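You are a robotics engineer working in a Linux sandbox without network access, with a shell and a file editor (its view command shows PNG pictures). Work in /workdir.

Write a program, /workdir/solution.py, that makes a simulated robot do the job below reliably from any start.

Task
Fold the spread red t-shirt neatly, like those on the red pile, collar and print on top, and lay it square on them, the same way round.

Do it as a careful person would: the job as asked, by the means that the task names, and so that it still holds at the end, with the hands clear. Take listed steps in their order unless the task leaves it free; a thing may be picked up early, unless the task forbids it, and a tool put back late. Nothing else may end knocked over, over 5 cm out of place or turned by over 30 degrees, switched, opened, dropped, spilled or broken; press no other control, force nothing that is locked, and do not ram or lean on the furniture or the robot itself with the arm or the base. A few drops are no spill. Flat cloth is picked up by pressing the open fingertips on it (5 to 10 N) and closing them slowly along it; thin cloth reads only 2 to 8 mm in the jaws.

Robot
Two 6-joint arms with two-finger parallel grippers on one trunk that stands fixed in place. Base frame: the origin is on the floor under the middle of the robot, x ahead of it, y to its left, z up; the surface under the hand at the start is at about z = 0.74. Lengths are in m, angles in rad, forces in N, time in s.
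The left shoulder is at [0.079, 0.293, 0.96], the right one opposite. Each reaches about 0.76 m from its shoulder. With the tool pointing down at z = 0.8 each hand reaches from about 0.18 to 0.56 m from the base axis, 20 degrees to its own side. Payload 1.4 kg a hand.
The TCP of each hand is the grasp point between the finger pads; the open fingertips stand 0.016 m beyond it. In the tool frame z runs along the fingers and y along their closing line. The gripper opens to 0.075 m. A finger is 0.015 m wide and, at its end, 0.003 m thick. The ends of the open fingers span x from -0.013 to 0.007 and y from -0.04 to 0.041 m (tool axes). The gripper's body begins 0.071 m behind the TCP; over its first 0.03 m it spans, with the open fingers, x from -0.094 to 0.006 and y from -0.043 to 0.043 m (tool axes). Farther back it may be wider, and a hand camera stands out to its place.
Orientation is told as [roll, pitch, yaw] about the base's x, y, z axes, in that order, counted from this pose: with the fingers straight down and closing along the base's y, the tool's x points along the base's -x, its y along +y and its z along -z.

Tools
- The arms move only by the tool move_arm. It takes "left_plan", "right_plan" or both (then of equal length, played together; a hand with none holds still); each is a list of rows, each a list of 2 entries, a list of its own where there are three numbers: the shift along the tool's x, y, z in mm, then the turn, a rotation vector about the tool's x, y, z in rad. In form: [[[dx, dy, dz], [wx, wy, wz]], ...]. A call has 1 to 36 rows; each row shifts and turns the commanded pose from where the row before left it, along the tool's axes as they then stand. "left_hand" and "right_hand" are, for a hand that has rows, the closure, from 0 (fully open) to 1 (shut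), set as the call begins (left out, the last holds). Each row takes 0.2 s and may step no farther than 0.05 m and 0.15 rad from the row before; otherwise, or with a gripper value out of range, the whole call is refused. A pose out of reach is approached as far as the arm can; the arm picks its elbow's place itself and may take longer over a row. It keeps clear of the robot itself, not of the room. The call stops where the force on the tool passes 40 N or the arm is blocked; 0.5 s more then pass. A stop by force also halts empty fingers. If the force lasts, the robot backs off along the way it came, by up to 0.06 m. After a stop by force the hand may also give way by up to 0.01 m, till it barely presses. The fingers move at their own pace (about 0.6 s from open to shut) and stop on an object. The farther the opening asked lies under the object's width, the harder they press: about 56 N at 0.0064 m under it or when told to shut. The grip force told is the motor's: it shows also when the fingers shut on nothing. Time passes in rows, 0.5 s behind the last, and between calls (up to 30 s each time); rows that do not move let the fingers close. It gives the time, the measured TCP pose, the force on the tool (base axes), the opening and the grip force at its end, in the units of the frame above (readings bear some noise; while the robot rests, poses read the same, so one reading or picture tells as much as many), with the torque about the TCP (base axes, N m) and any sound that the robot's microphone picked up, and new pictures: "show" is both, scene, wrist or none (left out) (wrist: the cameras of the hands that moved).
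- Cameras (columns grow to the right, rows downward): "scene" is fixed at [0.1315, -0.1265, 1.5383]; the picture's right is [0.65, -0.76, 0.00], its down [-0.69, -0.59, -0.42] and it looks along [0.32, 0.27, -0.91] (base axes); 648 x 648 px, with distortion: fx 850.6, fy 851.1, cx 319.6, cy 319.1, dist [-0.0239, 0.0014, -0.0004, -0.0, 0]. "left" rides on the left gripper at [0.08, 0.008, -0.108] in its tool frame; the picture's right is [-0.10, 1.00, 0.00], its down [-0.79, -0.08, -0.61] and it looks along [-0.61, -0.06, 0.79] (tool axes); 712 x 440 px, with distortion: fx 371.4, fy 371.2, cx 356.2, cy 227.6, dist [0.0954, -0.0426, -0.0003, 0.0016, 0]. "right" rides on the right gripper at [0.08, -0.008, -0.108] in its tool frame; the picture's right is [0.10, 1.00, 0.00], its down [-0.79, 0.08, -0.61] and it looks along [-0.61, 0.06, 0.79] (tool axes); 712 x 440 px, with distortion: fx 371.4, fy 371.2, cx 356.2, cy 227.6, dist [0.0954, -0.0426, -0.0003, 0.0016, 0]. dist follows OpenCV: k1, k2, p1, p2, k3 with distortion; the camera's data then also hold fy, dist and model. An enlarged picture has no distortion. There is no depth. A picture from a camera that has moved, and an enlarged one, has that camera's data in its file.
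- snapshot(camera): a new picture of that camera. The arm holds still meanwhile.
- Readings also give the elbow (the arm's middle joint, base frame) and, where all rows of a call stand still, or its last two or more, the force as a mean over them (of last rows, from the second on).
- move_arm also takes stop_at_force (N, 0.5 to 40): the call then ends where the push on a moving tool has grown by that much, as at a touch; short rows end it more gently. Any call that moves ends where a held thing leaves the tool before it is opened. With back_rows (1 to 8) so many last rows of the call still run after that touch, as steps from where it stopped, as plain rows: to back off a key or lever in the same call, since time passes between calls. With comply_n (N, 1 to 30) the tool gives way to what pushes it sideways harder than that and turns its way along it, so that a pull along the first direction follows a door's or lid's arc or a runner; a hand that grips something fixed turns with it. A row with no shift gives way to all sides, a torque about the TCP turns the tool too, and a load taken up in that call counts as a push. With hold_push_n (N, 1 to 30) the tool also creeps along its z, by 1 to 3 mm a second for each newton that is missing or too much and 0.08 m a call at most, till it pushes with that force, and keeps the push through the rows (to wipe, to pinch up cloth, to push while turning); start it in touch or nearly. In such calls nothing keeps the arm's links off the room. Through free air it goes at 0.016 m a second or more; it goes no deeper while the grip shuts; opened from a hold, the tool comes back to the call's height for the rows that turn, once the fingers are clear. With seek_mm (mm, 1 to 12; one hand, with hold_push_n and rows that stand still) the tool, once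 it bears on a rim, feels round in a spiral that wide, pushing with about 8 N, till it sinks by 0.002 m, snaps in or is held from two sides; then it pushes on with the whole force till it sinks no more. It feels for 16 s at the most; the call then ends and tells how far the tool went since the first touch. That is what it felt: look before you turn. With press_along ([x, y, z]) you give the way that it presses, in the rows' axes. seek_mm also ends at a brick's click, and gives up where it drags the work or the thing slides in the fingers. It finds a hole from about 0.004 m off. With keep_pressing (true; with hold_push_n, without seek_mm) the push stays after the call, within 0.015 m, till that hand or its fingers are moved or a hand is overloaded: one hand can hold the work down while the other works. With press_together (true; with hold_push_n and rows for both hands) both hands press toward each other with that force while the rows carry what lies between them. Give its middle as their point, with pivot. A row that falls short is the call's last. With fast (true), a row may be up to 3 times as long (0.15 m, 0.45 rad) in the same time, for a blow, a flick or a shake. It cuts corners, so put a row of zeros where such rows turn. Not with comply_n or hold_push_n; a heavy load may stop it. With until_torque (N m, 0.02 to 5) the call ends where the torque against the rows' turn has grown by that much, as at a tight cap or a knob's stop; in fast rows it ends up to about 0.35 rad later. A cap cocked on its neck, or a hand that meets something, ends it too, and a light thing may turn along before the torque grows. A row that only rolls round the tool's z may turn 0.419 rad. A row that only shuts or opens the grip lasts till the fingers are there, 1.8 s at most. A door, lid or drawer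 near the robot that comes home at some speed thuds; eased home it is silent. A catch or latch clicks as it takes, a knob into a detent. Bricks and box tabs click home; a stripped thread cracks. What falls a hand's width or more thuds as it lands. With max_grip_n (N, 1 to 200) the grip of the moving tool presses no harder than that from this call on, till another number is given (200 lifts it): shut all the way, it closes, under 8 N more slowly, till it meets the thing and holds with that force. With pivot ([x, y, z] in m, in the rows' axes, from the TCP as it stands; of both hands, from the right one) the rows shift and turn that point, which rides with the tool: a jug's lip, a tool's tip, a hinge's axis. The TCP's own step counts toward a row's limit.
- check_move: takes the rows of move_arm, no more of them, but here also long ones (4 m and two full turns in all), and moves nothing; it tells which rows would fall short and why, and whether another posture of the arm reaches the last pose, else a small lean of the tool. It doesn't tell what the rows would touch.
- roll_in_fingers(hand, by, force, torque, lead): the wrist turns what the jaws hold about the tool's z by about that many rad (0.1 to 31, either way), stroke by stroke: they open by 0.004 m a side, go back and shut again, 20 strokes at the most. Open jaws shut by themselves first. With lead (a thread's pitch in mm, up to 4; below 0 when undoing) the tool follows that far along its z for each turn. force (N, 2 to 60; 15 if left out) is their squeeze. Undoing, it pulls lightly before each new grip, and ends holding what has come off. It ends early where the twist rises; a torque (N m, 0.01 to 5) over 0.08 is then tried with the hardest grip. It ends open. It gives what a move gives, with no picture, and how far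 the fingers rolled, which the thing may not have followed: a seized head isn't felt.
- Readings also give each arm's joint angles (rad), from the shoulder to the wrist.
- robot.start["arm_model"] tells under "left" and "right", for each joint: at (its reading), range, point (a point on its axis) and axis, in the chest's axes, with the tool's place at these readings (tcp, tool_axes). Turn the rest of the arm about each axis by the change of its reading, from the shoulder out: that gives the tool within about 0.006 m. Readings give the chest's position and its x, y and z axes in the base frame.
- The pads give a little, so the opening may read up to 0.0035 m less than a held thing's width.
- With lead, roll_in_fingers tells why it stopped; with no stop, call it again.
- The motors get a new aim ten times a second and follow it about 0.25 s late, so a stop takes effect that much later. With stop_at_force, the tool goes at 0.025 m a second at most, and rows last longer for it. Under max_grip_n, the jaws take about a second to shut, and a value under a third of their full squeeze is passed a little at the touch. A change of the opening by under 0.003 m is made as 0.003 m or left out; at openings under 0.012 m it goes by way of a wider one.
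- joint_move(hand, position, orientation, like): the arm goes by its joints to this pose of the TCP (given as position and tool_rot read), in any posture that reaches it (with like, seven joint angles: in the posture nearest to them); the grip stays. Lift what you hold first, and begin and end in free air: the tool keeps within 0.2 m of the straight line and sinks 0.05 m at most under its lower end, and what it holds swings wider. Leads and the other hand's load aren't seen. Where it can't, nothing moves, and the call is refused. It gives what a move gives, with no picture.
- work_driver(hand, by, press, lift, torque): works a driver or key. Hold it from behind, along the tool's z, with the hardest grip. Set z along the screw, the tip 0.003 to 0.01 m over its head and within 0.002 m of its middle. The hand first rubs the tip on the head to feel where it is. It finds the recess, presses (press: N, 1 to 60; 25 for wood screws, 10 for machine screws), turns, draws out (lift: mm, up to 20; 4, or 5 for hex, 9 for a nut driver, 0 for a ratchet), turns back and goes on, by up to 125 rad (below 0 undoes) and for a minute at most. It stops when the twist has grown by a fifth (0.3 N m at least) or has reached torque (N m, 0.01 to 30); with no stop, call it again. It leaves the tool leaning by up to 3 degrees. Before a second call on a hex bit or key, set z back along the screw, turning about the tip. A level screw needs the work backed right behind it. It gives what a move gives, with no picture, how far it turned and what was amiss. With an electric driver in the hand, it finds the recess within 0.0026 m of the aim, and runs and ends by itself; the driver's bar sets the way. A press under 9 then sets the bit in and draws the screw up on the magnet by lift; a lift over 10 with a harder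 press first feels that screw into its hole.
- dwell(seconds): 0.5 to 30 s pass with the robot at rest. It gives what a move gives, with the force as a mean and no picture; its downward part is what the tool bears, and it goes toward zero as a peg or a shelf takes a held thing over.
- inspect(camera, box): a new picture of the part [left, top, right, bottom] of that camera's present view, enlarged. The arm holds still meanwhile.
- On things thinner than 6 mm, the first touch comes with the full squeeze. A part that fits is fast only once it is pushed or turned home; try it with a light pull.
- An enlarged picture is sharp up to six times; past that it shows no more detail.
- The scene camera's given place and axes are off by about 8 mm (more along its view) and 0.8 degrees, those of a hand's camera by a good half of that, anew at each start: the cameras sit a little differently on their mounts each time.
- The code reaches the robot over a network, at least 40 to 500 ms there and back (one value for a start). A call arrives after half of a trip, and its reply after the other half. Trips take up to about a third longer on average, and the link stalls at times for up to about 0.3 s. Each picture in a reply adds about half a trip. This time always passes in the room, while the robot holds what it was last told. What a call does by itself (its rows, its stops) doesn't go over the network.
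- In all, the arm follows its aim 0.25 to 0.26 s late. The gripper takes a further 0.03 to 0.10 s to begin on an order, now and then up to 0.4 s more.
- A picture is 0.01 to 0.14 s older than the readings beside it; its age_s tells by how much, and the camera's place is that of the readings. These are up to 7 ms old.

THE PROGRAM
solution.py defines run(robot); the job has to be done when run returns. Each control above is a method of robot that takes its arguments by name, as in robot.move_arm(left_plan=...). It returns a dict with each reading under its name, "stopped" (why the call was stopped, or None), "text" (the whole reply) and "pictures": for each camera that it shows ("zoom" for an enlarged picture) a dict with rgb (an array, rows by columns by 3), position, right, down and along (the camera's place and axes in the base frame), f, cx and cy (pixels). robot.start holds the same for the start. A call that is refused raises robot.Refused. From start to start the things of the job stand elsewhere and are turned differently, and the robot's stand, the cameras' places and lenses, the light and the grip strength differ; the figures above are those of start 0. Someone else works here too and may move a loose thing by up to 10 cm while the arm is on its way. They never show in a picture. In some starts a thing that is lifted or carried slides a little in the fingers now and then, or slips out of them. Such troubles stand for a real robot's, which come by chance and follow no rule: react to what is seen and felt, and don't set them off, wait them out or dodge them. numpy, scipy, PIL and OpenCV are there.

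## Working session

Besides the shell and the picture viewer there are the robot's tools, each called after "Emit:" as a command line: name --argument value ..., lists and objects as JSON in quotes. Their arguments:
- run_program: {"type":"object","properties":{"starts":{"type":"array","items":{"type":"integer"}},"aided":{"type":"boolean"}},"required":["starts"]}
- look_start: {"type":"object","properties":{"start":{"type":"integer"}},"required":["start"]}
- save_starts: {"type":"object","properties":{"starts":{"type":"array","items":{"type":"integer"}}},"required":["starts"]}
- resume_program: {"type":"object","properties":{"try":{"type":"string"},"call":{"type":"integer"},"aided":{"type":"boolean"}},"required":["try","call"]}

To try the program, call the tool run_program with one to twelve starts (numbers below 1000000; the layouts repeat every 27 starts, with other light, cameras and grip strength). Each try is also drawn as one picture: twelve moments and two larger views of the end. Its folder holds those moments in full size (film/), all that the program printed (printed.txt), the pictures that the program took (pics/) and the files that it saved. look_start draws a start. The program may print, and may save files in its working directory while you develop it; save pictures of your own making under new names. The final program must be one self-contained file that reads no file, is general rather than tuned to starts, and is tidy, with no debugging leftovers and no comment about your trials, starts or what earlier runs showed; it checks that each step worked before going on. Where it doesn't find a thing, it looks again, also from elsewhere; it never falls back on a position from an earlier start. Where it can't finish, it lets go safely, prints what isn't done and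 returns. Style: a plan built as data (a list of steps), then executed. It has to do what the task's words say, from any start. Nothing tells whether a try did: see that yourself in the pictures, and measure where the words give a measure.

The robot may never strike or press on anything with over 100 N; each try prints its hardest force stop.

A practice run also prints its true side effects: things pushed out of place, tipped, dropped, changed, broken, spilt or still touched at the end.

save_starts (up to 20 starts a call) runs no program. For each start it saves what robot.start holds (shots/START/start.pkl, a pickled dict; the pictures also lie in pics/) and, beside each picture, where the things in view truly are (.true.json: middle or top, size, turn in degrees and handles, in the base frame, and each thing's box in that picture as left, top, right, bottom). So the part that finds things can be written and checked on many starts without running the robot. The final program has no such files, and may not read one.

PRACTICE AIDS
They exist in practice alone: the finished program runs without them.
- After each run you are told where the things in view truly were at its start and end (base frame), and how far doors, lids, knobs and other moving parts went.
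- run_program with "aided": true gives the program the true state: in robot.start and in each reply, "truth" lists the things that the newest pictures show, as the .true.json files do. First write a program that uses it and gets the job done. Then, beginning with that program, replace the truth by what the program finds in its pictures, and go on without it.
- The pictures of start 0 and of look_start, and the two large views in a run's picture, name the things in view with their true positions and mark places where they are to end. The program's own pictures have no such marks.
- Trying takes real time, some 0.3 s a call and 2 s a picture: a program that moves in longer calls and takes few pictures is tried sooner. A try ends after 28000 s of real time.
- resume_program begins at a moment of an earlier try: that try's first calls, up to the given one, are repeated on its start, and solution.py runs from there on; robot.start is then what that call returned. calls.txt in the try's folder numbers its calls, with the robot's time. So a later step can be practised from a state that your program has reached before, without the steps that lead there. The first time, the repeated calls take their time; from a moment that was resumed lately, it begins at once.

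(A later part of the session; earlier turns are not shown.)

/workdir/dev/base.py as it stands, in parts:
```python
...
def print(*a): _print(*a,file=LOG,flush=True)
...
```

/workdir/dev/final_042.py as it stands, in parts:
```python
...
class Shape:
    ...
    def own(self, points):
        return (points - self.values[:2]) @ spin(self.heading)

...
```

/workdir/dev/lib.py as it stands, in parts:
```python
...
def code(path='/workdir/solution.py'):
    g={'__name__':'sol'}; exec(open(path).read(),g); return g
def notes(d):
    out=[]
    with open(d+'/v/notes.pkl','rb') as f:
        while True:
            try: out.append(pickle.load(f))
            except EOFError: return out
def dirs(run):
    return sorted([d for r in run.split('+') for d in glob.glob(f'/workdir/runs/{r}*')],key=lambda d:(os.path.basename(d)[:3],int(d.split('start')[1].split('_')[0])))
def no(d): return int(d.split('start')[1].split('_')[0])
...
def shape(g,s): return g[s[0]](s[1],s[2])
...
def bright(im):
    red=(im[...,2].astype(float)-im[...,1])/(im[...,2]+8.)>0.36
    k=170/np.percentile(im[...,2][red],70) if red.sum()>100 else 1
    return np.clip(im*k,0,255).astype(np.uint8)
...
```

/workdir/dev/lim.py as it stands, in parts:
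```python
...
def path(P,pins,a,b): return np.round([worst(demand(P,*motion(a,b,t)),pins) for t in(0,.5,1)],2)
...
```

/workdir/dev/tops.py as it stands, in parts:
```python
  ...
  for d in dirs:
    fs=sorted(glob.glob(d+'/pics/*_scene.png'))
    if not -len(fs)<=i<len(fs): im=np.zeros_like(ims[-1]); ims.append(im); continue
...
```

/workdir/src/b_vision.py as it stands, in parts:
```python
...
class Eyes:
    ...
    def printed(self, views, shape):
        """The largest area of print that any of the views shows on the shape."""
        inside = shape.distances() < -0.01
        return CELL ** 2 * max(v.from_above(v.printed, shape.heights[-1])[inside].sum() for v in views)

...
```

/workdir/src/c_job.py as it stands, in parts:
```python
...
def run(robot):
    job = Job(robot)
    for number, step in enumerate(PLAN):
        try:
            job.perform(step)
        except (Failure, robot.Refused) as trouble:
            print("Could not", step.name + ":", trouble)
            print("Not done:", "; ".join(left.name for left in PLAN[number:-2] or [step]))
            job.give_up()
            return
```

```bash
cd /workdir; ls runs/042_start1250 runs/042_start1250/pics | head -120; cat runs/042_start1250/calls.txt | cut -c1-260 | sed -n 1,140p
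```

```text
runs/042_start1250:
calls.txt
film
film.png
pics
printed.txt
solution.py

runs/042_start1250/pics:
000_left.json
000_left.png
000_right.json
000_right.png
000_scene.json
000_scene.png
001_left.json
001_left.png
001_right.json
001_right.png
001_scene.json
001_scene.png
002_left.json
002_left.png
002_right.json
002_right.png
004_left.json
004_left.png
004_right.json
004_right.png
005_left.json
005_left.png
005_right.json
005_right.png
007_left.json
007_left.png
007_right.json
007_right.png
008_left.json
008_left.png
008_right.json
008_right.png
010_left.json
010_left.png
010_right.json
010_right.png
010_scene.json
010_scene.png
018_left.json
018_left.png
018_right.json
018_right.png
018_scene.json
018_scene.png
019_left.json
019_left.png
019_right.json
019_right.png
019_scene.json
019_scene.png
024_left.json
024_left.png
024_right.json
024_right.png
024_scene.json
024_scene.png
032_left.json
032_left.png
032_right.json
032_right.png
032_scene.json
032_scene.png
033_left.json
033_left.png
033_right.json
033_right.png
033_scene.json
033_scene.png
041_left.json
041_left.png
041_right.json
041_right.png
041_scene.json
041_scene.png
042_left.json
042_left.png
042_right.json
042_right.png
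042_scene.json
042_scene.png
050_left.json
050_left.png
050_right.json
050_right.png
050_scene.json
050_scene.png
051_left.json
051_left.png
051_right.json
051_right.png
051_scene.json
051_scene.png
058_left.json
058_left.png
058_right.json
058_right.png
058_scene.json
058_scene.png
059_left.json
059_left.png
059_right.json
059_right.png
059_scene.json
059_scene.png
066_left.json
066_left.png
066_right.json
066_right.png
066_scene.json
066_scene.png
067_left.json
1 2.6 s move_arm
2 8.1 s move_arm
3 11.1 s move_arm
4 14.1 s move_arm
5 17.1 s move_arm
6 20.7 s move_arm
7 25.1 s move_arm
8 28.6 s move_arm
9 30.4 s move_arm
10 32.9 s move_arm
11 34.4 s move_arm
12 36.0 s move_arm
13 39.6 s move_arm
14 45.0 s move_arm
15 47.2 s move_arm
16 50.1 s move_arm
17 51.8 s move_arm
18 53.5 s move_arm
19 56.6 s move_arm
20 60.1 s move_arm
21 62.7 s move_arm
22 64.6 s move_arm
23 66.3 s move_arm
24 70.3 s move_arm
25 75.2 s move_arm
26 78.7 s move_arm
27 80.4 s move_arm
28 82.6 s move_arm
29 84.4 s move_arm
30 85.9 s move_arm
31 89.5 s move_arm
32 94.1 s move_arm
33 97.9 s move_arm
34 99.6 s move_arm
35 102.0 s move_arm
36 103.5 s move_arm
37 105.0 s move_arm
38 108.0 s move_arm
39 113.8 s move_arm
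40 117.3 s move_arm
41 119.0 s move_arm
42 120.8 s move_arm
43 122.5 s move_arm
44 124.1 s move_arm
45 127.7 s move_arm
46 132.3 s move_arm
47 135.9 s move_arm
48 137.6 s move_arm
49 139.2 s move_arm
50 140.9 s move_arm
51 142.6 s move_arm
52 145.6 s move_arm
53 151.1 s move_arm
54 153.2 s move_arm
55 156.1 s move_arm
56 157.8 s move_arm
57 159.5 s move_arm
58 161.9 s move_arm
59 163.4 s move_arm
60 165.8 s move_arm
61 167.7 s move_arm
62 170.6 s move_arm
63 172.3 s move_arm
64 173.9 s move_arm
65 176.1 s move_arm
66 177.6 s move_arm
67 179.9 s move_arm
68 181.7 s move_arm
69 184.6 s move_arm
70 186.3 s move_arm
71 188.0 s move_arm
72 190.1 s move_arm
73 191.7 s move_arm
74 192.8 s move_arm
75 194.6 s move_arm
76 196.2 s move_arm
77 197.5 s move_arm
78 201.3 s move_arm
79 205.0 s move_arm
80 208.5 s move_arm
81 213.7 s move_arm
82 215.9 s move_arm
83 218.8 s move_arm
84 220.5 s move_arm
85 222.2 s move_arm
86 224.6 s move_arm
87 226.1 s move_arm
88 228.7 s move_arm
89 230.4 s move_arm
90 233.3 s move_arm
91 235.0 s move_arm
92 236.7 s move_arm
93 238.8 s move_arm
94 240.3 s move_arm
95 242.7 s move_arm
96 244.6 s move_arm
97 247.5 s move_arm
98 249.2 s move_arm
99 250.9 s move_arm
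100 253.1 s move_arm
101 254.6 s move_arm
102 255.7 s move_arm
103 257.4 s move_arm
104 258.9 s move_arm
105 260.3 s move_arm
106 263.8 s move_arm
107 267.6 s move_arm
108 271.1 s move_arm
109 276.5 s move_arm
110 278.7 s move_arm
111 281.6 s move_arm
112 283.3 s move_arm
113 285.0 s move_arm
114 287.4 s move_arm
115 288.9 s move_arm
116 291.3 s move_arm
117 293.2 s move_arm
118 296.1 s move_arm
119 297.8 s move_arm
120 299.5 s move_arm
121 301.6 s move_arm
122 303.1 s move_arm
123 305.2 s move_arm
124 307.2 s move_arm
125 310.1 s move_arm
126 311.9 s move_arm
127 313.6 s move_arm
128 315.7 s move_arm
129 317.2 s move_arm
130 318.4 s move_arm
131 320.1 s move_arm
132 321.6 s move_arm
133 323.0 s move_arm
134 324.2 s move_arm
135 327.8 s move_arm
```

View /workdir/runs/042_start1250/film.png

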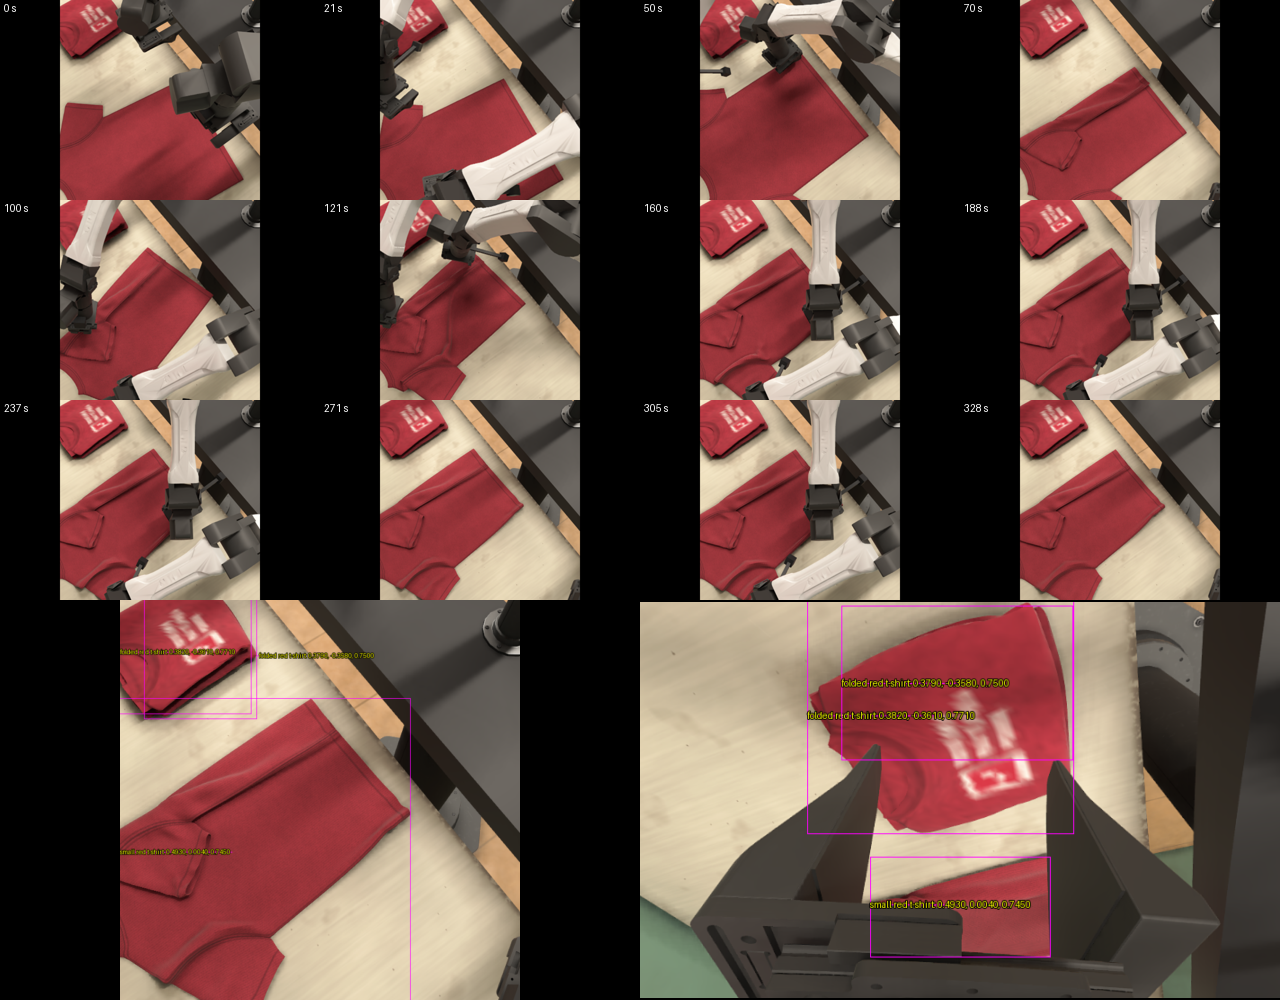

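```bash
cd /workdir; cat dev/lib.py | head -40; python3 - <<'E'
import cv2,numpy as np
d='runs/042_start1250/pics/'
ims=[cv2.imread(d+f'{n:03d}_scene.png') for n in (24,32,33,41,42,50)]
ims=[cv2.putText(cv2.resize(i,(520,520)),str(n),(5,25),0,0.9,(0,255,255),2) for i,n in zip(ims,(24,32,33,41,42,50))]
cv2.imwrite('dev/m.png',np.vstack([np.hstack(ims[:3]),np.hstack(ims[3:])]))
E
ls runs/042_start1250/film
```

```text
import sys,glob,pickle,json,os,numpy as np,cv2
SRC={}
def code(path='/workdir/solution.py'):
    g={'__name__':'sol'}; exec(open(path).read(),g); return g
def notes(d):
    out=[]
    with open(d+'/v/notes.pkl','rb') as f:
        while True:
            try: out.append(pickle.load(f))
            except EOFError: return out
def dirs(run):
    return sorted([d for r in run.split('+') for d in glob.glob(f'/workdir/runs/{r}*')],key=lambda d:(os.path.basename(d)[:3],int(d.split('start')[1].split('_')[0])))
def no(d): return int(d.split('start')[1].split('_')[0])
def reading(d,n):
    r=pickle.load(open(f'{d}/v/{n:03d}.pkl','rb'))
    for k,p in r['pictures'].items(): p['rgb']=cv2.imread(f'{d}/v/{n:03d}_{k}.png')[:,:,::-1]
    return r
class Fake:
    def __init__(s,d): s.start=pickle.load(open(f'/workdir/shots/{no(d)%27}/start.pkl','rb'))
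def eyes(g,d,note=None):
    b=g['Body'](Fake(d)); e=g['Eyes'](b)
    if note:
        e.errors=note['errors']
        for h,a in b.planner.arms.items(): a.offset=a.errors=e.errors[h][6:]
    return e
def views(e,d,n):
    e.body.reading=reading(d,n); vs=e.views()
    for v in vs: v.rgb=e.body.reading['pictures'][v.name]['rgb']
    return vs
def shape(g,s): return g[s[0]](s[1],s[2])
def rect(v,origin,heading,box,z,res=0.0015):
    # picture with +along upward, +across leftward
    a=np.arange(box[1],box[0],-res); c=np.arange(box[3],box[2],-res)
    A,C=np.meshgrid(a,c,indexing='ij'); u=np.array([np.cos(heading),np.sin(heading)]); w=np.array([-u[1],u[0]])
    P=origin+A[...,None]*u+C[...,None]*w
    px,dep=v.project(np.dstack([P,np.full(A.shape,z)])); px=np.float32(np.clip(px,-9999,9999)); px[dep<0.02]=-99
    im=cv2.remap(np.ascontiguousarray(v.rgb[:,:,::-1]),px[...,0],px[...,1],cv2.INTER_LINEAR)
    return im,P
def bright(im):
    red=(im[...,2].astype(float)-im[...,1])/(im[...,2]+8.)>0.36
00_0s.png
01_21s.png
02_50s.png
03_70s.png
04_100s.png
05_121s.png
06_160s.png
07_188s.png
08_237s.png
09_271s.png
10_305s.png
11_328s.png
```

View /workdir/dev/m.png

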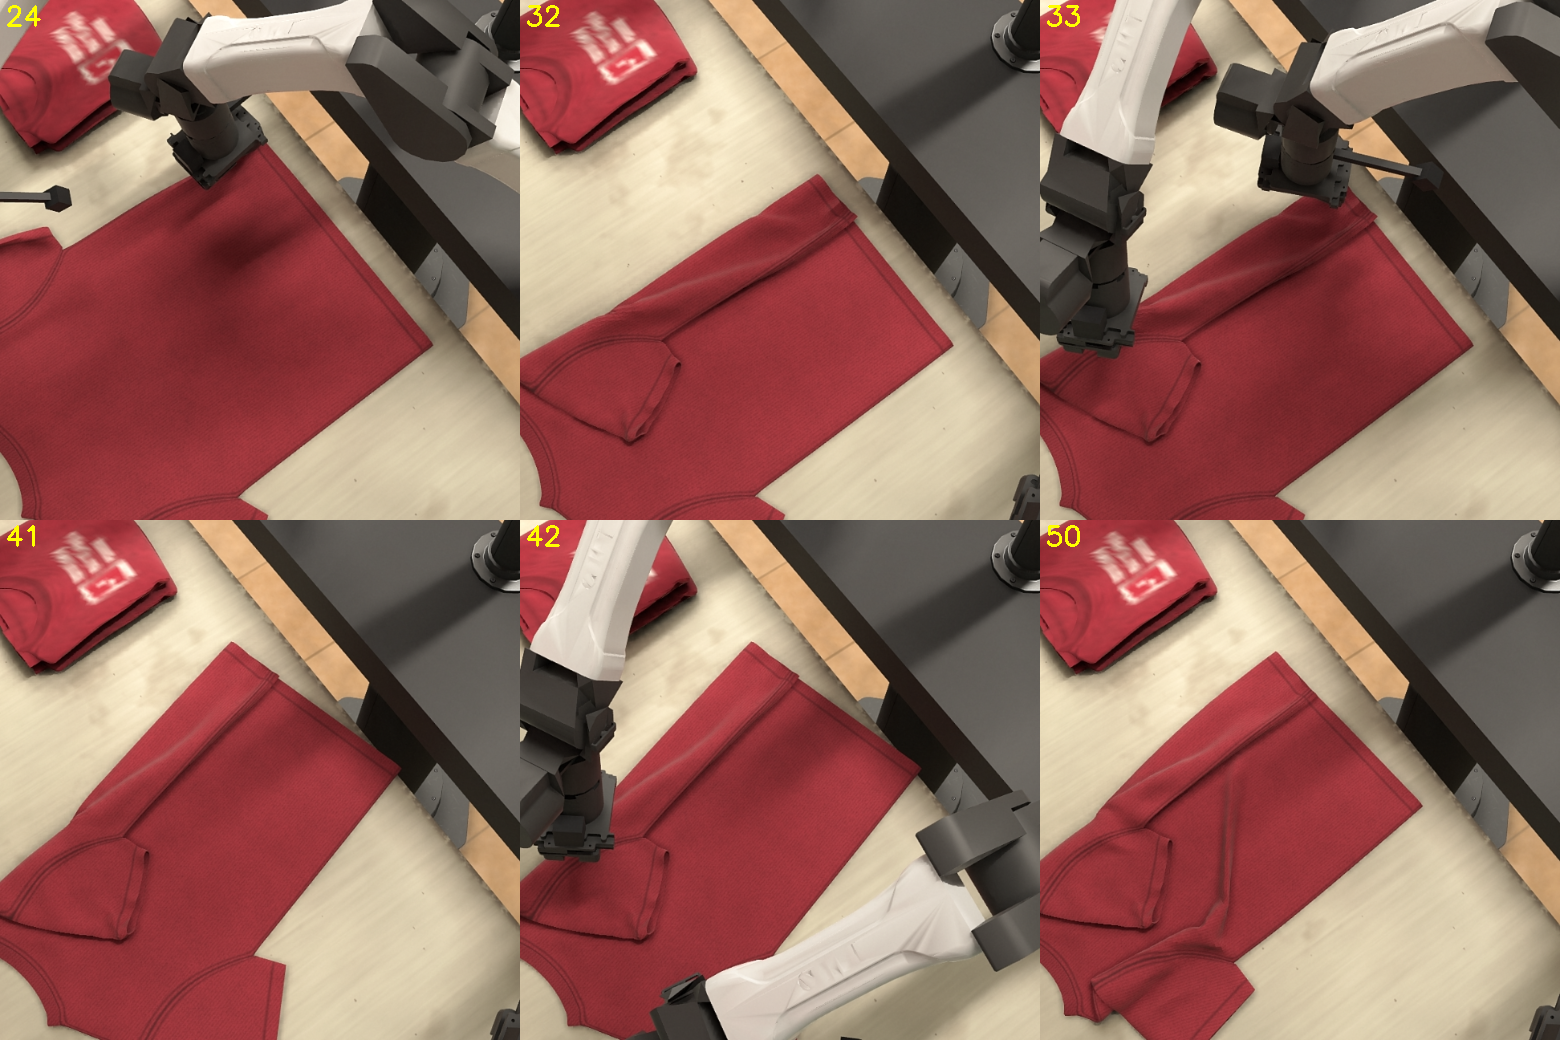

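```bash
cd /workdir; cat > dev/endv.py <<'E'
import sys,glob,json,os,re,cv2,numpy as np
sys.path.insert(0,'/workdir/dev')
from lib import dirs,no,bright,tile
run=sys.argv[1]; cam=sys.argv[2] if len(sys.argv)>2 else 'right'; back=int(sys.argv[3]) if len(sys.argv)>3 else 1
ims=[]
for d in dirs(run):
    fs=sorted(glob.glob(d+f'/pics/*_{cam}.png'))
    f=fs[-back]; im=cv2.imread(f)
    if cam=='right': im=im[0:440,136:576]
    im=cv2.resize(bright(im),(400,400))
    cv2.putText(im,f'{no(d)} {os.path.basename(f)[:3]}',(5,20),0,0.7,(0,255,255),2); ims.append(im)
while len(ims)%4: ims.append(ims[0]*0)
cv2.imwrite('/workdir/dev/m.png',np.vstack([np.hstack(ims[i:i+4]) for i in range(0,len(ims),4)]))
E
python3 dev/endv.py 042 right 1; ls runs/042_start1242/pics | tail -40 | grep png | tr '\n' ' '; cat runs/042_start1242/pics/$(ls runs/042_start1242/pics | grep right.json | tail -1)
```

```text
103_right.png 103_scene.png 109_left.png 109_right.png 109_scene.png 110_scene.png 120_left.png 120_right.png 120_scene.png 121_left.png 121_right.png 122_left.png 122_right.png 123_right.png 123_scene.png 129_left.png 129_right.png 129_scene.png 130_left.png 130_right.png {"position": [0.1793, -0.3607, 1.104], "right": [0.2599, 0.9655, 0.0194], "down": [0.8245, -0.2324, 0.5158], "along": [0.5025, -0.1181, -0.8565], "f": 371.4, "cx": 356.2, "cy": 227.6, "fy": 371.2, "dist": [0.0954, -0.0426, -0.0003, 0.0016, 0], "model": "radial", "age_s": 0.081}
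```

View /workdir/dev/m.png

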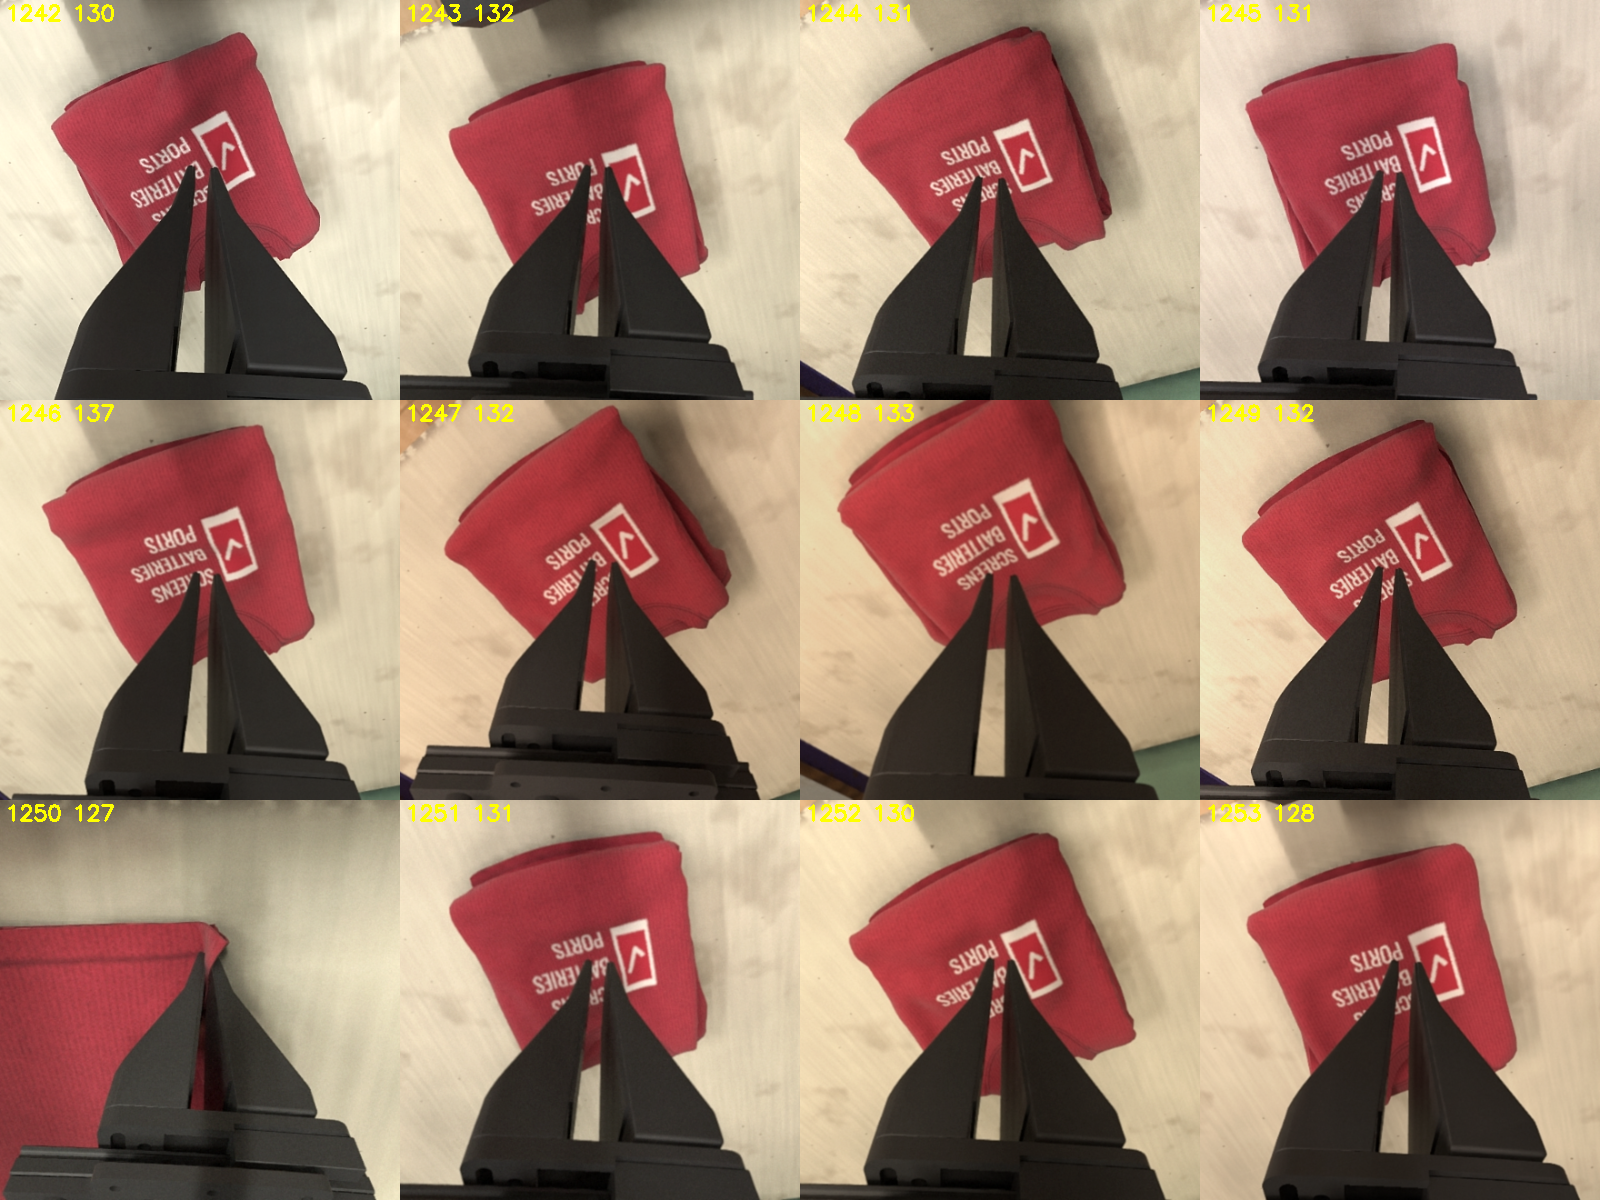

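```bash
cd /workdir; cat > dev/meas.py <<'E'
# rectified scene picture after the lay, with the outline of the bare pile (seen before) drawn in
import sys,glob,json,os,re,cv2,numpy as np
sys.path.insert(0,'/workdir/dev')
from lib import dirs,no,bright
def load(f):
    c=json.load(open(f[:-4]+'.json')); return cv2.imread(f),c
def rect(im,c,cx,cy,z,half=0.17,res=0.00085):
    a=np.arange(half,-half,-res); A,C=np.meshgrid(a,a,indexing='ij')
    P=np.dstack([cx+A,cy+C,np.full(A.shape,z)])-c['position']
    x,y,d=[P@np.array(c[k]) for k in('right','down','along')]; x/=d;y/=d; r2=x*x+y*y; g=1+c['dist'][0]*r2+c['dist'][1]*r2*r2
    return cv2.remap(im,np.float32(x*g*c['f']+c['cx']),np.float32(y*g*c['fy']+c['cy']),cv2.INTER_LINEAR)
def red(im):
    f=cv2.GaussianBlur(np.float32(im),(0,0),1); return np.uint8((f[...,2]-f[...,1])/(f[...,2]+8)>0.36)
ims=[]
for d in dirs(sys.argv[1]):
    if 'Could not' in open(d+'/printed.txt').read(): continue
    fs=sorted(glob.glob(d+'/pics/*_scene.png'))
    # scene-only picture = trial lift of the packet
    solo=[i for i,f in enumerate(fs) if not os.path.exists(f.replace('scene','left')) and not os.path.exists(f.replace('scene','right'))]
    i=solo[-1]; after=fs[i+1]
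    k=i-1
    # last parked picture before: go back to one with least arm in view
    cand=fs[max(0,i-5):i]
    def dark(f):
        im,c=load(f); r=rect(im,c,0.37,-0.14,0.781); return -red(r).sum()
    before=min(cand,key=dark)
    im,c=load(before); m=red(rect(im,c,0.37,-0.14,0.781,0.2,0.002)); cs=cv2.findContours(m,cv2.RETR_EXTERNAL,cv2.CHAIN_APPROX_NONE)[0]
    cs=[k for k in cs if cv2.pointPolygonTest(k,(100,100),True)>-5]; M=cv2.boundingRect(max(cs,key=cv2.contourArea))
    cx=0.57-0.002*(M[1]+M[3]/2); cy=0.06-0.002*(M[0]+M[2]/2)
    b=rect(im,c,cx,cy,0.779); cb=max(cv2.findContours(red(b),cv2.RETR_EXTERNAL,cv2.CHAIN_APPROX_NONE)[0],key=cv2.contourArea)
    im,c=load(after); a=rect(im,c,cx,cy,0.79); ca=max(cv2.findContours(red(a),cv2.RETR_EXTERNAL,cv2.CHAIN_APPROX_NONE)[0],key=cv2.contourArea)
    a=bright(a); cv2.drawContours(a,[cb],-1,(0,255,0),1)
    cv2.line(a,(10,390),(10+int(0.025/0.00085),390),(255,255,0),3)
    cv2.putText(a,f'{no(d)}',(5,20),0,0.7,(0,255,255),2); ims.append(a)
    print(no(d),os.path.basename(before),os.path.basename(after),np.round(np.array(cv2.minAreaRect(cb)[1])*0.85),np.round(np.array(cv2.minAreaRect(ca)[1])*0.85))
while len(ims)%4: ims.append(ims[0]*0)
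cv2.imwrite('/workdir/dev/m.png',np.vstack([np.hstack(ims[i:i+4]) for i in range(0,len(ims),4)]))
E
python3 dev/meas.py 042
```

```text
1242 102_scene.png 120_scene.png [238. 210.] [248. 229.]/workdir/dev/meas.py:25: RuntimeWarning: overflow encountered in scalar negative
  im,c=load(f); r=rect(im,c,0.37,-0.14,0.781); return -red(r).sum()
Traceback (most recent call last):
  File "/workdir/dev/meas.py", line 28, in <module>
    cs=[k for k in cs if cv2.pointPolygonTest(k,(100,100),True)>-5]; M=cv2.boundingRect(max(cs,key=cv2.contourArea))
                                                                                        ~~~^^^^^^^^^^^^^^^^^^^^^^^^
ValueError: max() iterable argument is empty
```

View /workdir/dev/m.png

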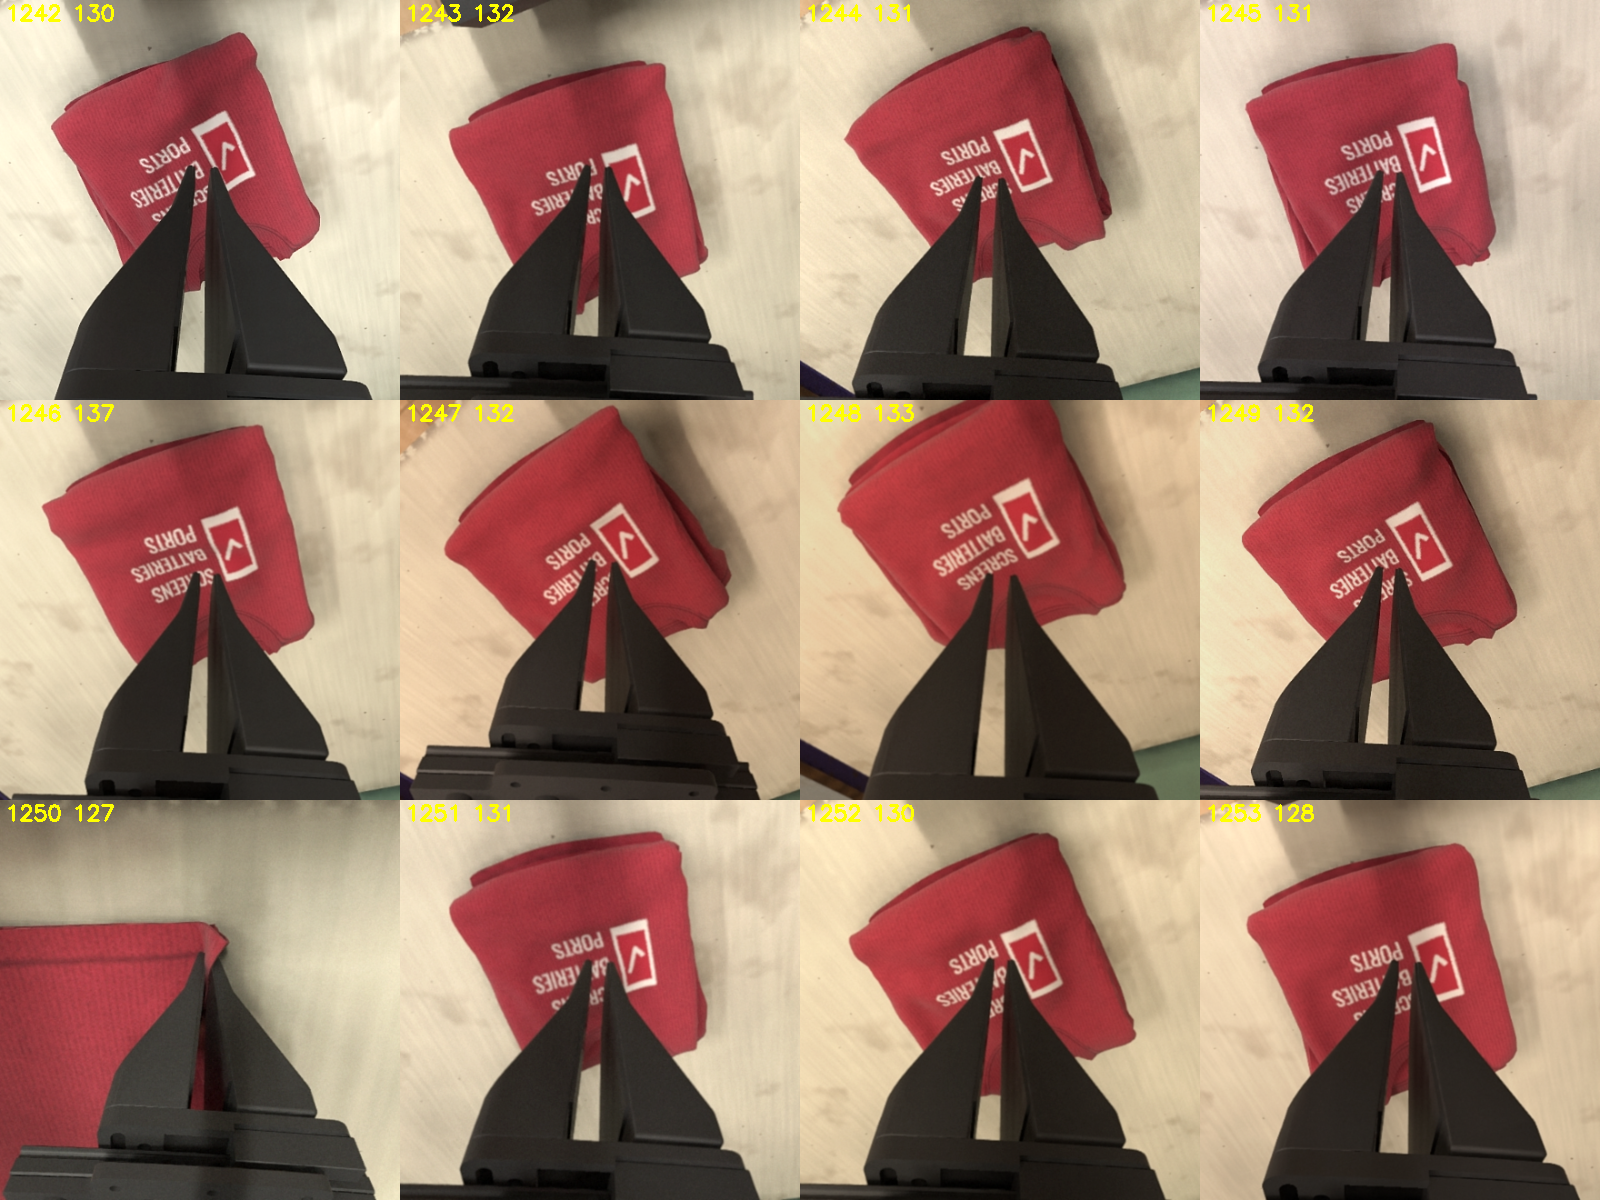

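```bash
cd /workdir; python3 - <<'E'
s=open('dev/meas.py').read()
s=s.replace("return -red(r).sum()","return -int(red(r).sum())")
s=s.replace("cs=[k for k in cs if cv2.pointPolygonTest(k,(100,100),True)>-5]; M=cv2.boundingRect(max(cs,key=cv2.contourArea))","M=cv2.boundingRect(max([k for k in cs if cv2.contourArea(k)>1000],key=lambda k:cv2.pointPolygonTest(k,(100,100),True)))")
s=s.replace("before=min(cand,key=dark)","before=[f for f in fs[:i] if parked(f)][-1]")
s=s.replace("ims=[]\n","""def parked(f):
    try: l,r=[json.load(open(f.replace('scene.png',h+'.json')))['position'] for h in('left','right')]
    except OSError: return False
    return l[1]>0.3 and r[1]<-0.3 and min(l[2],r[2])>1.0
ims=[]
""")
open('dev/meas.py','w').write(s)
E
python3 dev/meas.py 042
```

```text
1242 102_scene.png 120_scene.png [238. 210.] [248. 229.]
1243 105_scene.png 122_scene.png [238. 207.] [256. 212.]
1244 104_scene.png 121_scene.png [238. 208.] [220. 250.]
1245 103_scene.png 121_scene.png [238. 207.] [247. 225.]
1246 109_scene.png 127_scene.png [246. 214.] [222. 259.]
1247 104_scene.png 121_scene.png [236. 205.] [230. 258.]
1248 105_scene.png 123_scene.png [239. 206.] [256. 231.]
1249 105_scene.png 122_scene.png [241. 211.] [254. 220.]
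1251 104_scene.png 121_scene.png [241. 212.] [260. 219.]
1252 102_scene.png 120_scene.png [244. 206.] [227. 257.]
1253 100_scene.png 118_scene.png [241. 212.] [225. 253.]
```

View /workdir/dev/m.png

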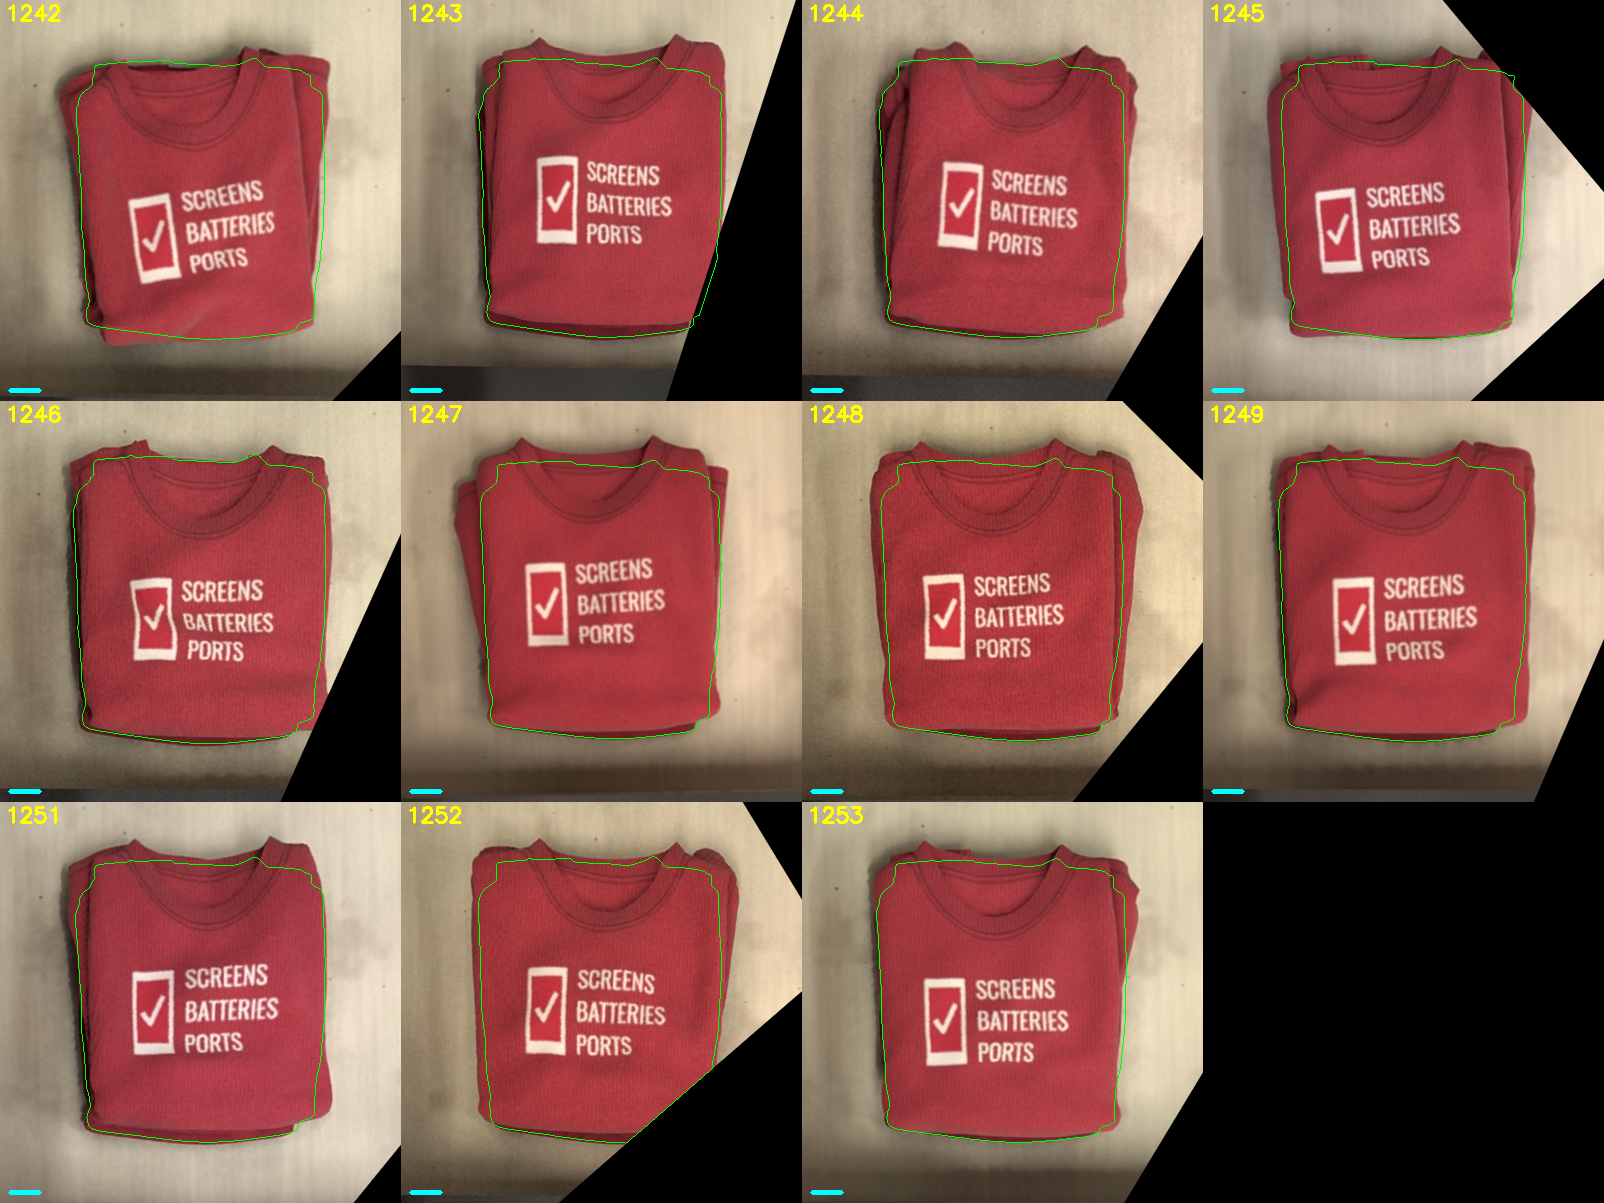

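```bash
cd /workdir/dev; cat > hc.py <<'E'
import sys,numpy as np
from lib import *
g=code('/workdir/dev/final_042.py'); np.set_printoptions(precision=0,suppress=True,linewidth=200)
for d in dirs(sys.argv[1]):
    cur='';got={}
    for nt in notes(d):
        if nt['what'].startswith('==='): cur=nt['what'][4:18]; continue
        got[(cur,nt['what'])]=nt
    if len(sys.argv)>2: print(list(got)); break
    out=[str(no(d))]
    for k in got:
        if k in [('fold the left ','look'),('fold the hem u','pinched'),('fold the hem u','look'),('lay the shirt ','pinched'),('lay the shirt ','laid')]:
            nt=got[k]; t=nt['truth'].get('small red t-shirt'); s=nt['shapes'][0] or nt['shapes'][1]; sh=shape(g,s)
            c=np.array([sh.own(np.array(p[:2])) for p in t['own_corners'][:2]])*1000
            out.append(f"{k[0][9:13]}/{k[1][:4]} {c[:,1]} sz{sh.sizes*1000}")
    print(' | '.join(out))
E
python3 hc.py 041 x; python3 hc.py 041; python3 hc.py 040
```

```text
[('find the shirt', 'survey'), ('fold the right', 'approached'), ('fold the right', 'hover'), ('fold the right', 'pinched'), ('fold the right', 'over'), ('fold the right', 'found'), ('fold the right', 'look'), ('slide side in', 'approached'), ('slide side in', 'spots'), ('slide side in', 'found'), ('slide side in', 'look'), ('fold the left ', 'approached'), ('fold the left ', 'hover'), ('fold the left ', 'pinched'), ('fold the left ', 'over'), ('fold the left ', 'found'), ('fold the left ', 'look'), ('slide  collar', 'approached'), ('slide  collar', 'spots'), ('slide  collar', 'found'), ('slide  collar', 'look'), ('fold the hem u', 'approached'), ('fold the hem u', 'hover'), ('fold the hem u', 'level'), ('fold the hem u', 'pinched'), ('fold the hem u', 'lifted'), ('fold the hem u', 'over'), ('fold the hem u', 'found'),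 ('fold the hem u', 'look'), ('slide h hands', 'approached'), ('slide h hands', 'spots'), ('slide h hands', 'found'), ('slide h hands', 'look'), ('push the pile ', 'found'), ('push the pile ', 'pile'), ('push the pile ', 'approached'), ('push the pile ', 'pushed'), ('lay the shirt ', 'found'), ('lay the shirt ', 'look'), ('lay the shirt ', 'approached'), ('lay the shirt ', 'hover'), ('lay the shirt ', 'level'), ('lay the shirt ', 'pinched'), ('lay the shirt ', 'raised'), ('lay the shirt ', 'hanging'), ('lay the shirt ', 'beyond'), ('lay the shirt ', 'nearly'), ('lay the shirt ', 'draped'), ('lay the shirt ', 'laid'), ('lay the shirt ', 'pile'), ('lay the shirt ', 'checked'), ('take the hands', 'end')]
1230 | left/look [-25.  42.] sz[105.  96.  99.  96.] | hem /pinc [-20.  42.] sz[107.  94.  96.  97.] | hem /look [-33.  35.] sz[231. 199. -34.] | hirt/pinc [-38.  36.] sz[233. 201.  47.] | hirt/laid [ 59. -71.] sz[233. 201.  47.]
1231 | left/look [-30.  30.] sz[106.  93.  97. 104.] | hem /pinc [-30.  22.] sz[106.  91.  95. 105.] | hem /look [-26.  29.] sz[234. 198. -21.] | hirt/pinc [-23.  36.] sz[232. 197. -24.] | hirt/laid [ 44. -55.] sz[232. 197. -24.]
1232 | left/look [-48.  41.] sz[110.  94. 109.  93.] | hem /pinc [-48.  48.] sz[114.  90. 105.  95.] | hem /look [-57.  45.] sz[237. 207.  34.] | hirt/pinc [-57.  52.] sz[234. 210.  37.] | hirt/laid [ 78. -86.] sz[234. 210.  37.]
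1233 | left/look [-27.  31.] sz[106.  91.  99.  97.] | hem /pinc [-21.  40.] sz[109.  88.  95. 100.] | hem /look [-30.  27.] sz[236. 188. -51.] | hirt/pinc [-33.  27.] sz[232. 193. -26.] | hirt/laid [ 48. -61.] sz[232. 193. -26.]
1234 | left/look [-43.  31.] sz[103.  98. 105.  97.] | hem /pinc [-42.  25.] sz[106.  94. 101.  99.] | hem /look [-45.  35.] sz[232. 202.   3.] | hirt/pinc [-45.  35.] sz[236. 202. -10.] | hirt/laid [ 39. -51.] sz[236. 202. -10.]
1235 | left/look [-38.  40.] sz[109.  95. 101.  80.] | hem /pinc [-29.  43.] sz[112.  88.  96.  83.] | hem /look [-45.  30.] sz[226. 198.  48.] | hirt/pinc [-38.  42.] sz[233. 198. 125.] | hirt/laid [ 62. -84.] sz[233. 198. 125.]
1236 | left/look [-30.  40.] sz[109.  93.  99.  95.] | hem /pinc [-24.  44.] sz[112.  88.  94.  98.] | hem /look [-43.  38.] sz[229. 201. -33.] | hirt/pinc [-40.  43.] sz[228. 202.  38.] | hirt/laid [ 63. -88.] sz[228. 202.  38.]
1237 | left/look [-28.  32.] sz[ 99. 104. 104.  97.] | hem /pinc [-19.  38.] sz[103.  99.  99. 102.] | hem /look [-20.  46.] sz[234. 196. -59.] | hirt/pinc [-26.  45.] sz[233. 197. -10.] | hirt/laid [ 67. -72.] sz[233. 197. -10.]
1238 | left/look [-25.  40.] sz[108.  96.  95.  99.] | hem /pinc [-15.  49.] sz[109.  93.  92. 100.] | hem /look [-29.  38.] sz[238. 193. -37.] | hirt/pinc [-29.  43.] sz[236. 192. -64.] | hirt/laid [ 58. -77.] sz[236. 192. -64.]
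1239 | left/look [-21.  37.] sz[104.  97.  96. 105.] | hem /pinc [-19.  35.] sz[109.  90.  90. 110.] | hem /look [-34.  25.] sz[234. 200. -42.] | hirt/pinc [-32.  30.] sz[239. 202.  13.] | hirt/laid [ 47. -77.] sz[239. 202.  13.]
1240 | left/look [-35.  34.] sz[106.  98.  98. 105.] | hem /pinc [-38.  31.] sz[108.  95.  97. 104.] | hem /look [-41.  33.] sz[238. 201. -18.] | hirt/pinc [-45.  31.] sz[243. 201. -42.] | hirt/laid [ 69. -63.] sz[243. 201. -42.]
1241 | left/look [-44.  44.] sz[106.  98. 113.  99.] | hem /pinc [-37.  51.] sz[110.  95. 111. 100.] | hem /look [-38.  73.] sz[237. 202. -28.] | hirt/pinc [-49.  58.] sz[231. 201.  -1.] | hirt/laid [ 71. -78.] sz[231. 201.  -1.]
1218 | left/look [-29.  28.] sz[102.  96.  98.  97.] | hem /pinc [-33.  25.] sz[102.  96.  98.  97.] | hem /look [-35.  21.] sz[235. 192. -57.] | hirt/pinc [-31.  30.] sz[236. 192. -52.] | hirt/laid [ 68. -62.] sz[236. 192. -52.]
1219 | left/look [-34.  35.] sz[103.  97.  99.  96.] | hem /pinc [-37.  36.] sz[103.  97.  99.  96.] | hem /look [-39.  35.] sz[234. 196. -36.] | hirt/pinc [-40.  42.] sz[236. 196.   1.] | hirt/laid [ 64. -65.] sz[236. 196.   1.]
1220 | left/look [-26.  34.] sz[106.  98.  96.  89.] | hem /pinc [-27.  31.] sz[109.  93.  93.  90.] | hem /look [-34.  33.] sz[228. 196. -29.] | hirt/pinc [-29.  46.] sz[233. 198.   9.] | hirt/laid [ 84. -62.] sz[233. 198.   9.]
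1221 | left/look [-31.  32.] sz[104. 102. 101.  76.] | hem /pinc [-32.  26.] sz[104. 102. 101.  76.] | hem /look [-33.  25.] sz[235. 187. -37.] | hirt/pinc [-32.  33.] sz[234. 187. -24.] | hirt/laid [ 50. -61.] sz[234. 187. -24.]
1222 | left/look [-26.  38.] sz[107.  96. 100.  97.] | hem /pinc [-27.  37.] sz[107.  96. 100.  97.] | hem /look [-33.  39.] sz[235. 194. -36.] | hirt/pinc [-36.  43.] sz[241. 197.  29.] | hirt/laid [ 67. -77.] sz[241. 197.  29.]
1223 | left/look [-28.  43.] sz[110.  93.  96.  89.] | hem /pinc [-35.  35.] sz[110.  93.  96.  89.] | hem /look [-38.  28.] sz[234. 198.  -9.] | hirt/pinc [-25.  47.] sz[238. 198.  31.] | hirt/laid [ 47. -63.] sz[238. 198.  31.]
1224 | left/look [-21.  21.] sz[99. 98. 93. 89.] | hem /pinc [-22.  21.] sz[99. 98. 93. 89.] | hem /look [-31.  11.] sz[231. 189.  -5.] | hirt/pinc [-25.  22.] sz[242. 189.  21.] | hirt/laid [ 49. -63.] sz[242. 189.  21.]
1225 | left/look [-22.  29.] sz[103.  99.  93. 100.] | hem /pinc [-25.  24.] sz[103.  99.  93. 100.] | hem /look [-26.  26.] sz[234. 193. -82.] | hirt/pinc [-25.  32.] sz[224. 194. -30.] | hirt/laid [ 57. -57.] sz[224. 194. -30.]
1226 | left/look [-31.  32.] sz[105.  95.  95. 100.] | hem /pinc [-32.  19.] sz[105.  95.  95. 100.] | hem /look [-47.  28.] sz[229. 208.   5.] | hirt/pinc [-34.  48.] sz[219. 213.  72.] | hirt/laid [  57. -128.] sz[219. 213.  72.]
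1227 | left/look [-22.  42.] sz[104. 100.  95. 103.] | hem /pinc [-23.  47.] sz[104. 100.  95. 103.] | hem /look [-32.  49.] sz[240. 205. -15.] | hirt/pinc [-26.  72.] sz[234. 199.  -3.] | hirt/laid [ 31. -82.] sz[234. 199.  -3.]
1228 | left/look [-23.  30.] sz[104.  96.  96.  96.] | hem /pinc [-32.  25.] sz[104.  96.  96.  96.] | hem /look [-37.  18.] sz[232. 193. -17.] | hirt/pinc [-32.  27.] sz[227. 194.   5.] | hirt/laid [ 67. -59.] sz[227. 194.   5.]
1229 | left/look [-24.  40.] sz[110.  93.  97.  99.] | hem /pinc [-26.  51.] sz[110.  93.  97.  99.] | hem /look [-26.  39.] sz[229. 193. -61.] | hirt/pinc [-26.  51.] sz[234. 190. -65.] | hirt/laid [ 83. -67.] sz[234. 190. -65.]
```

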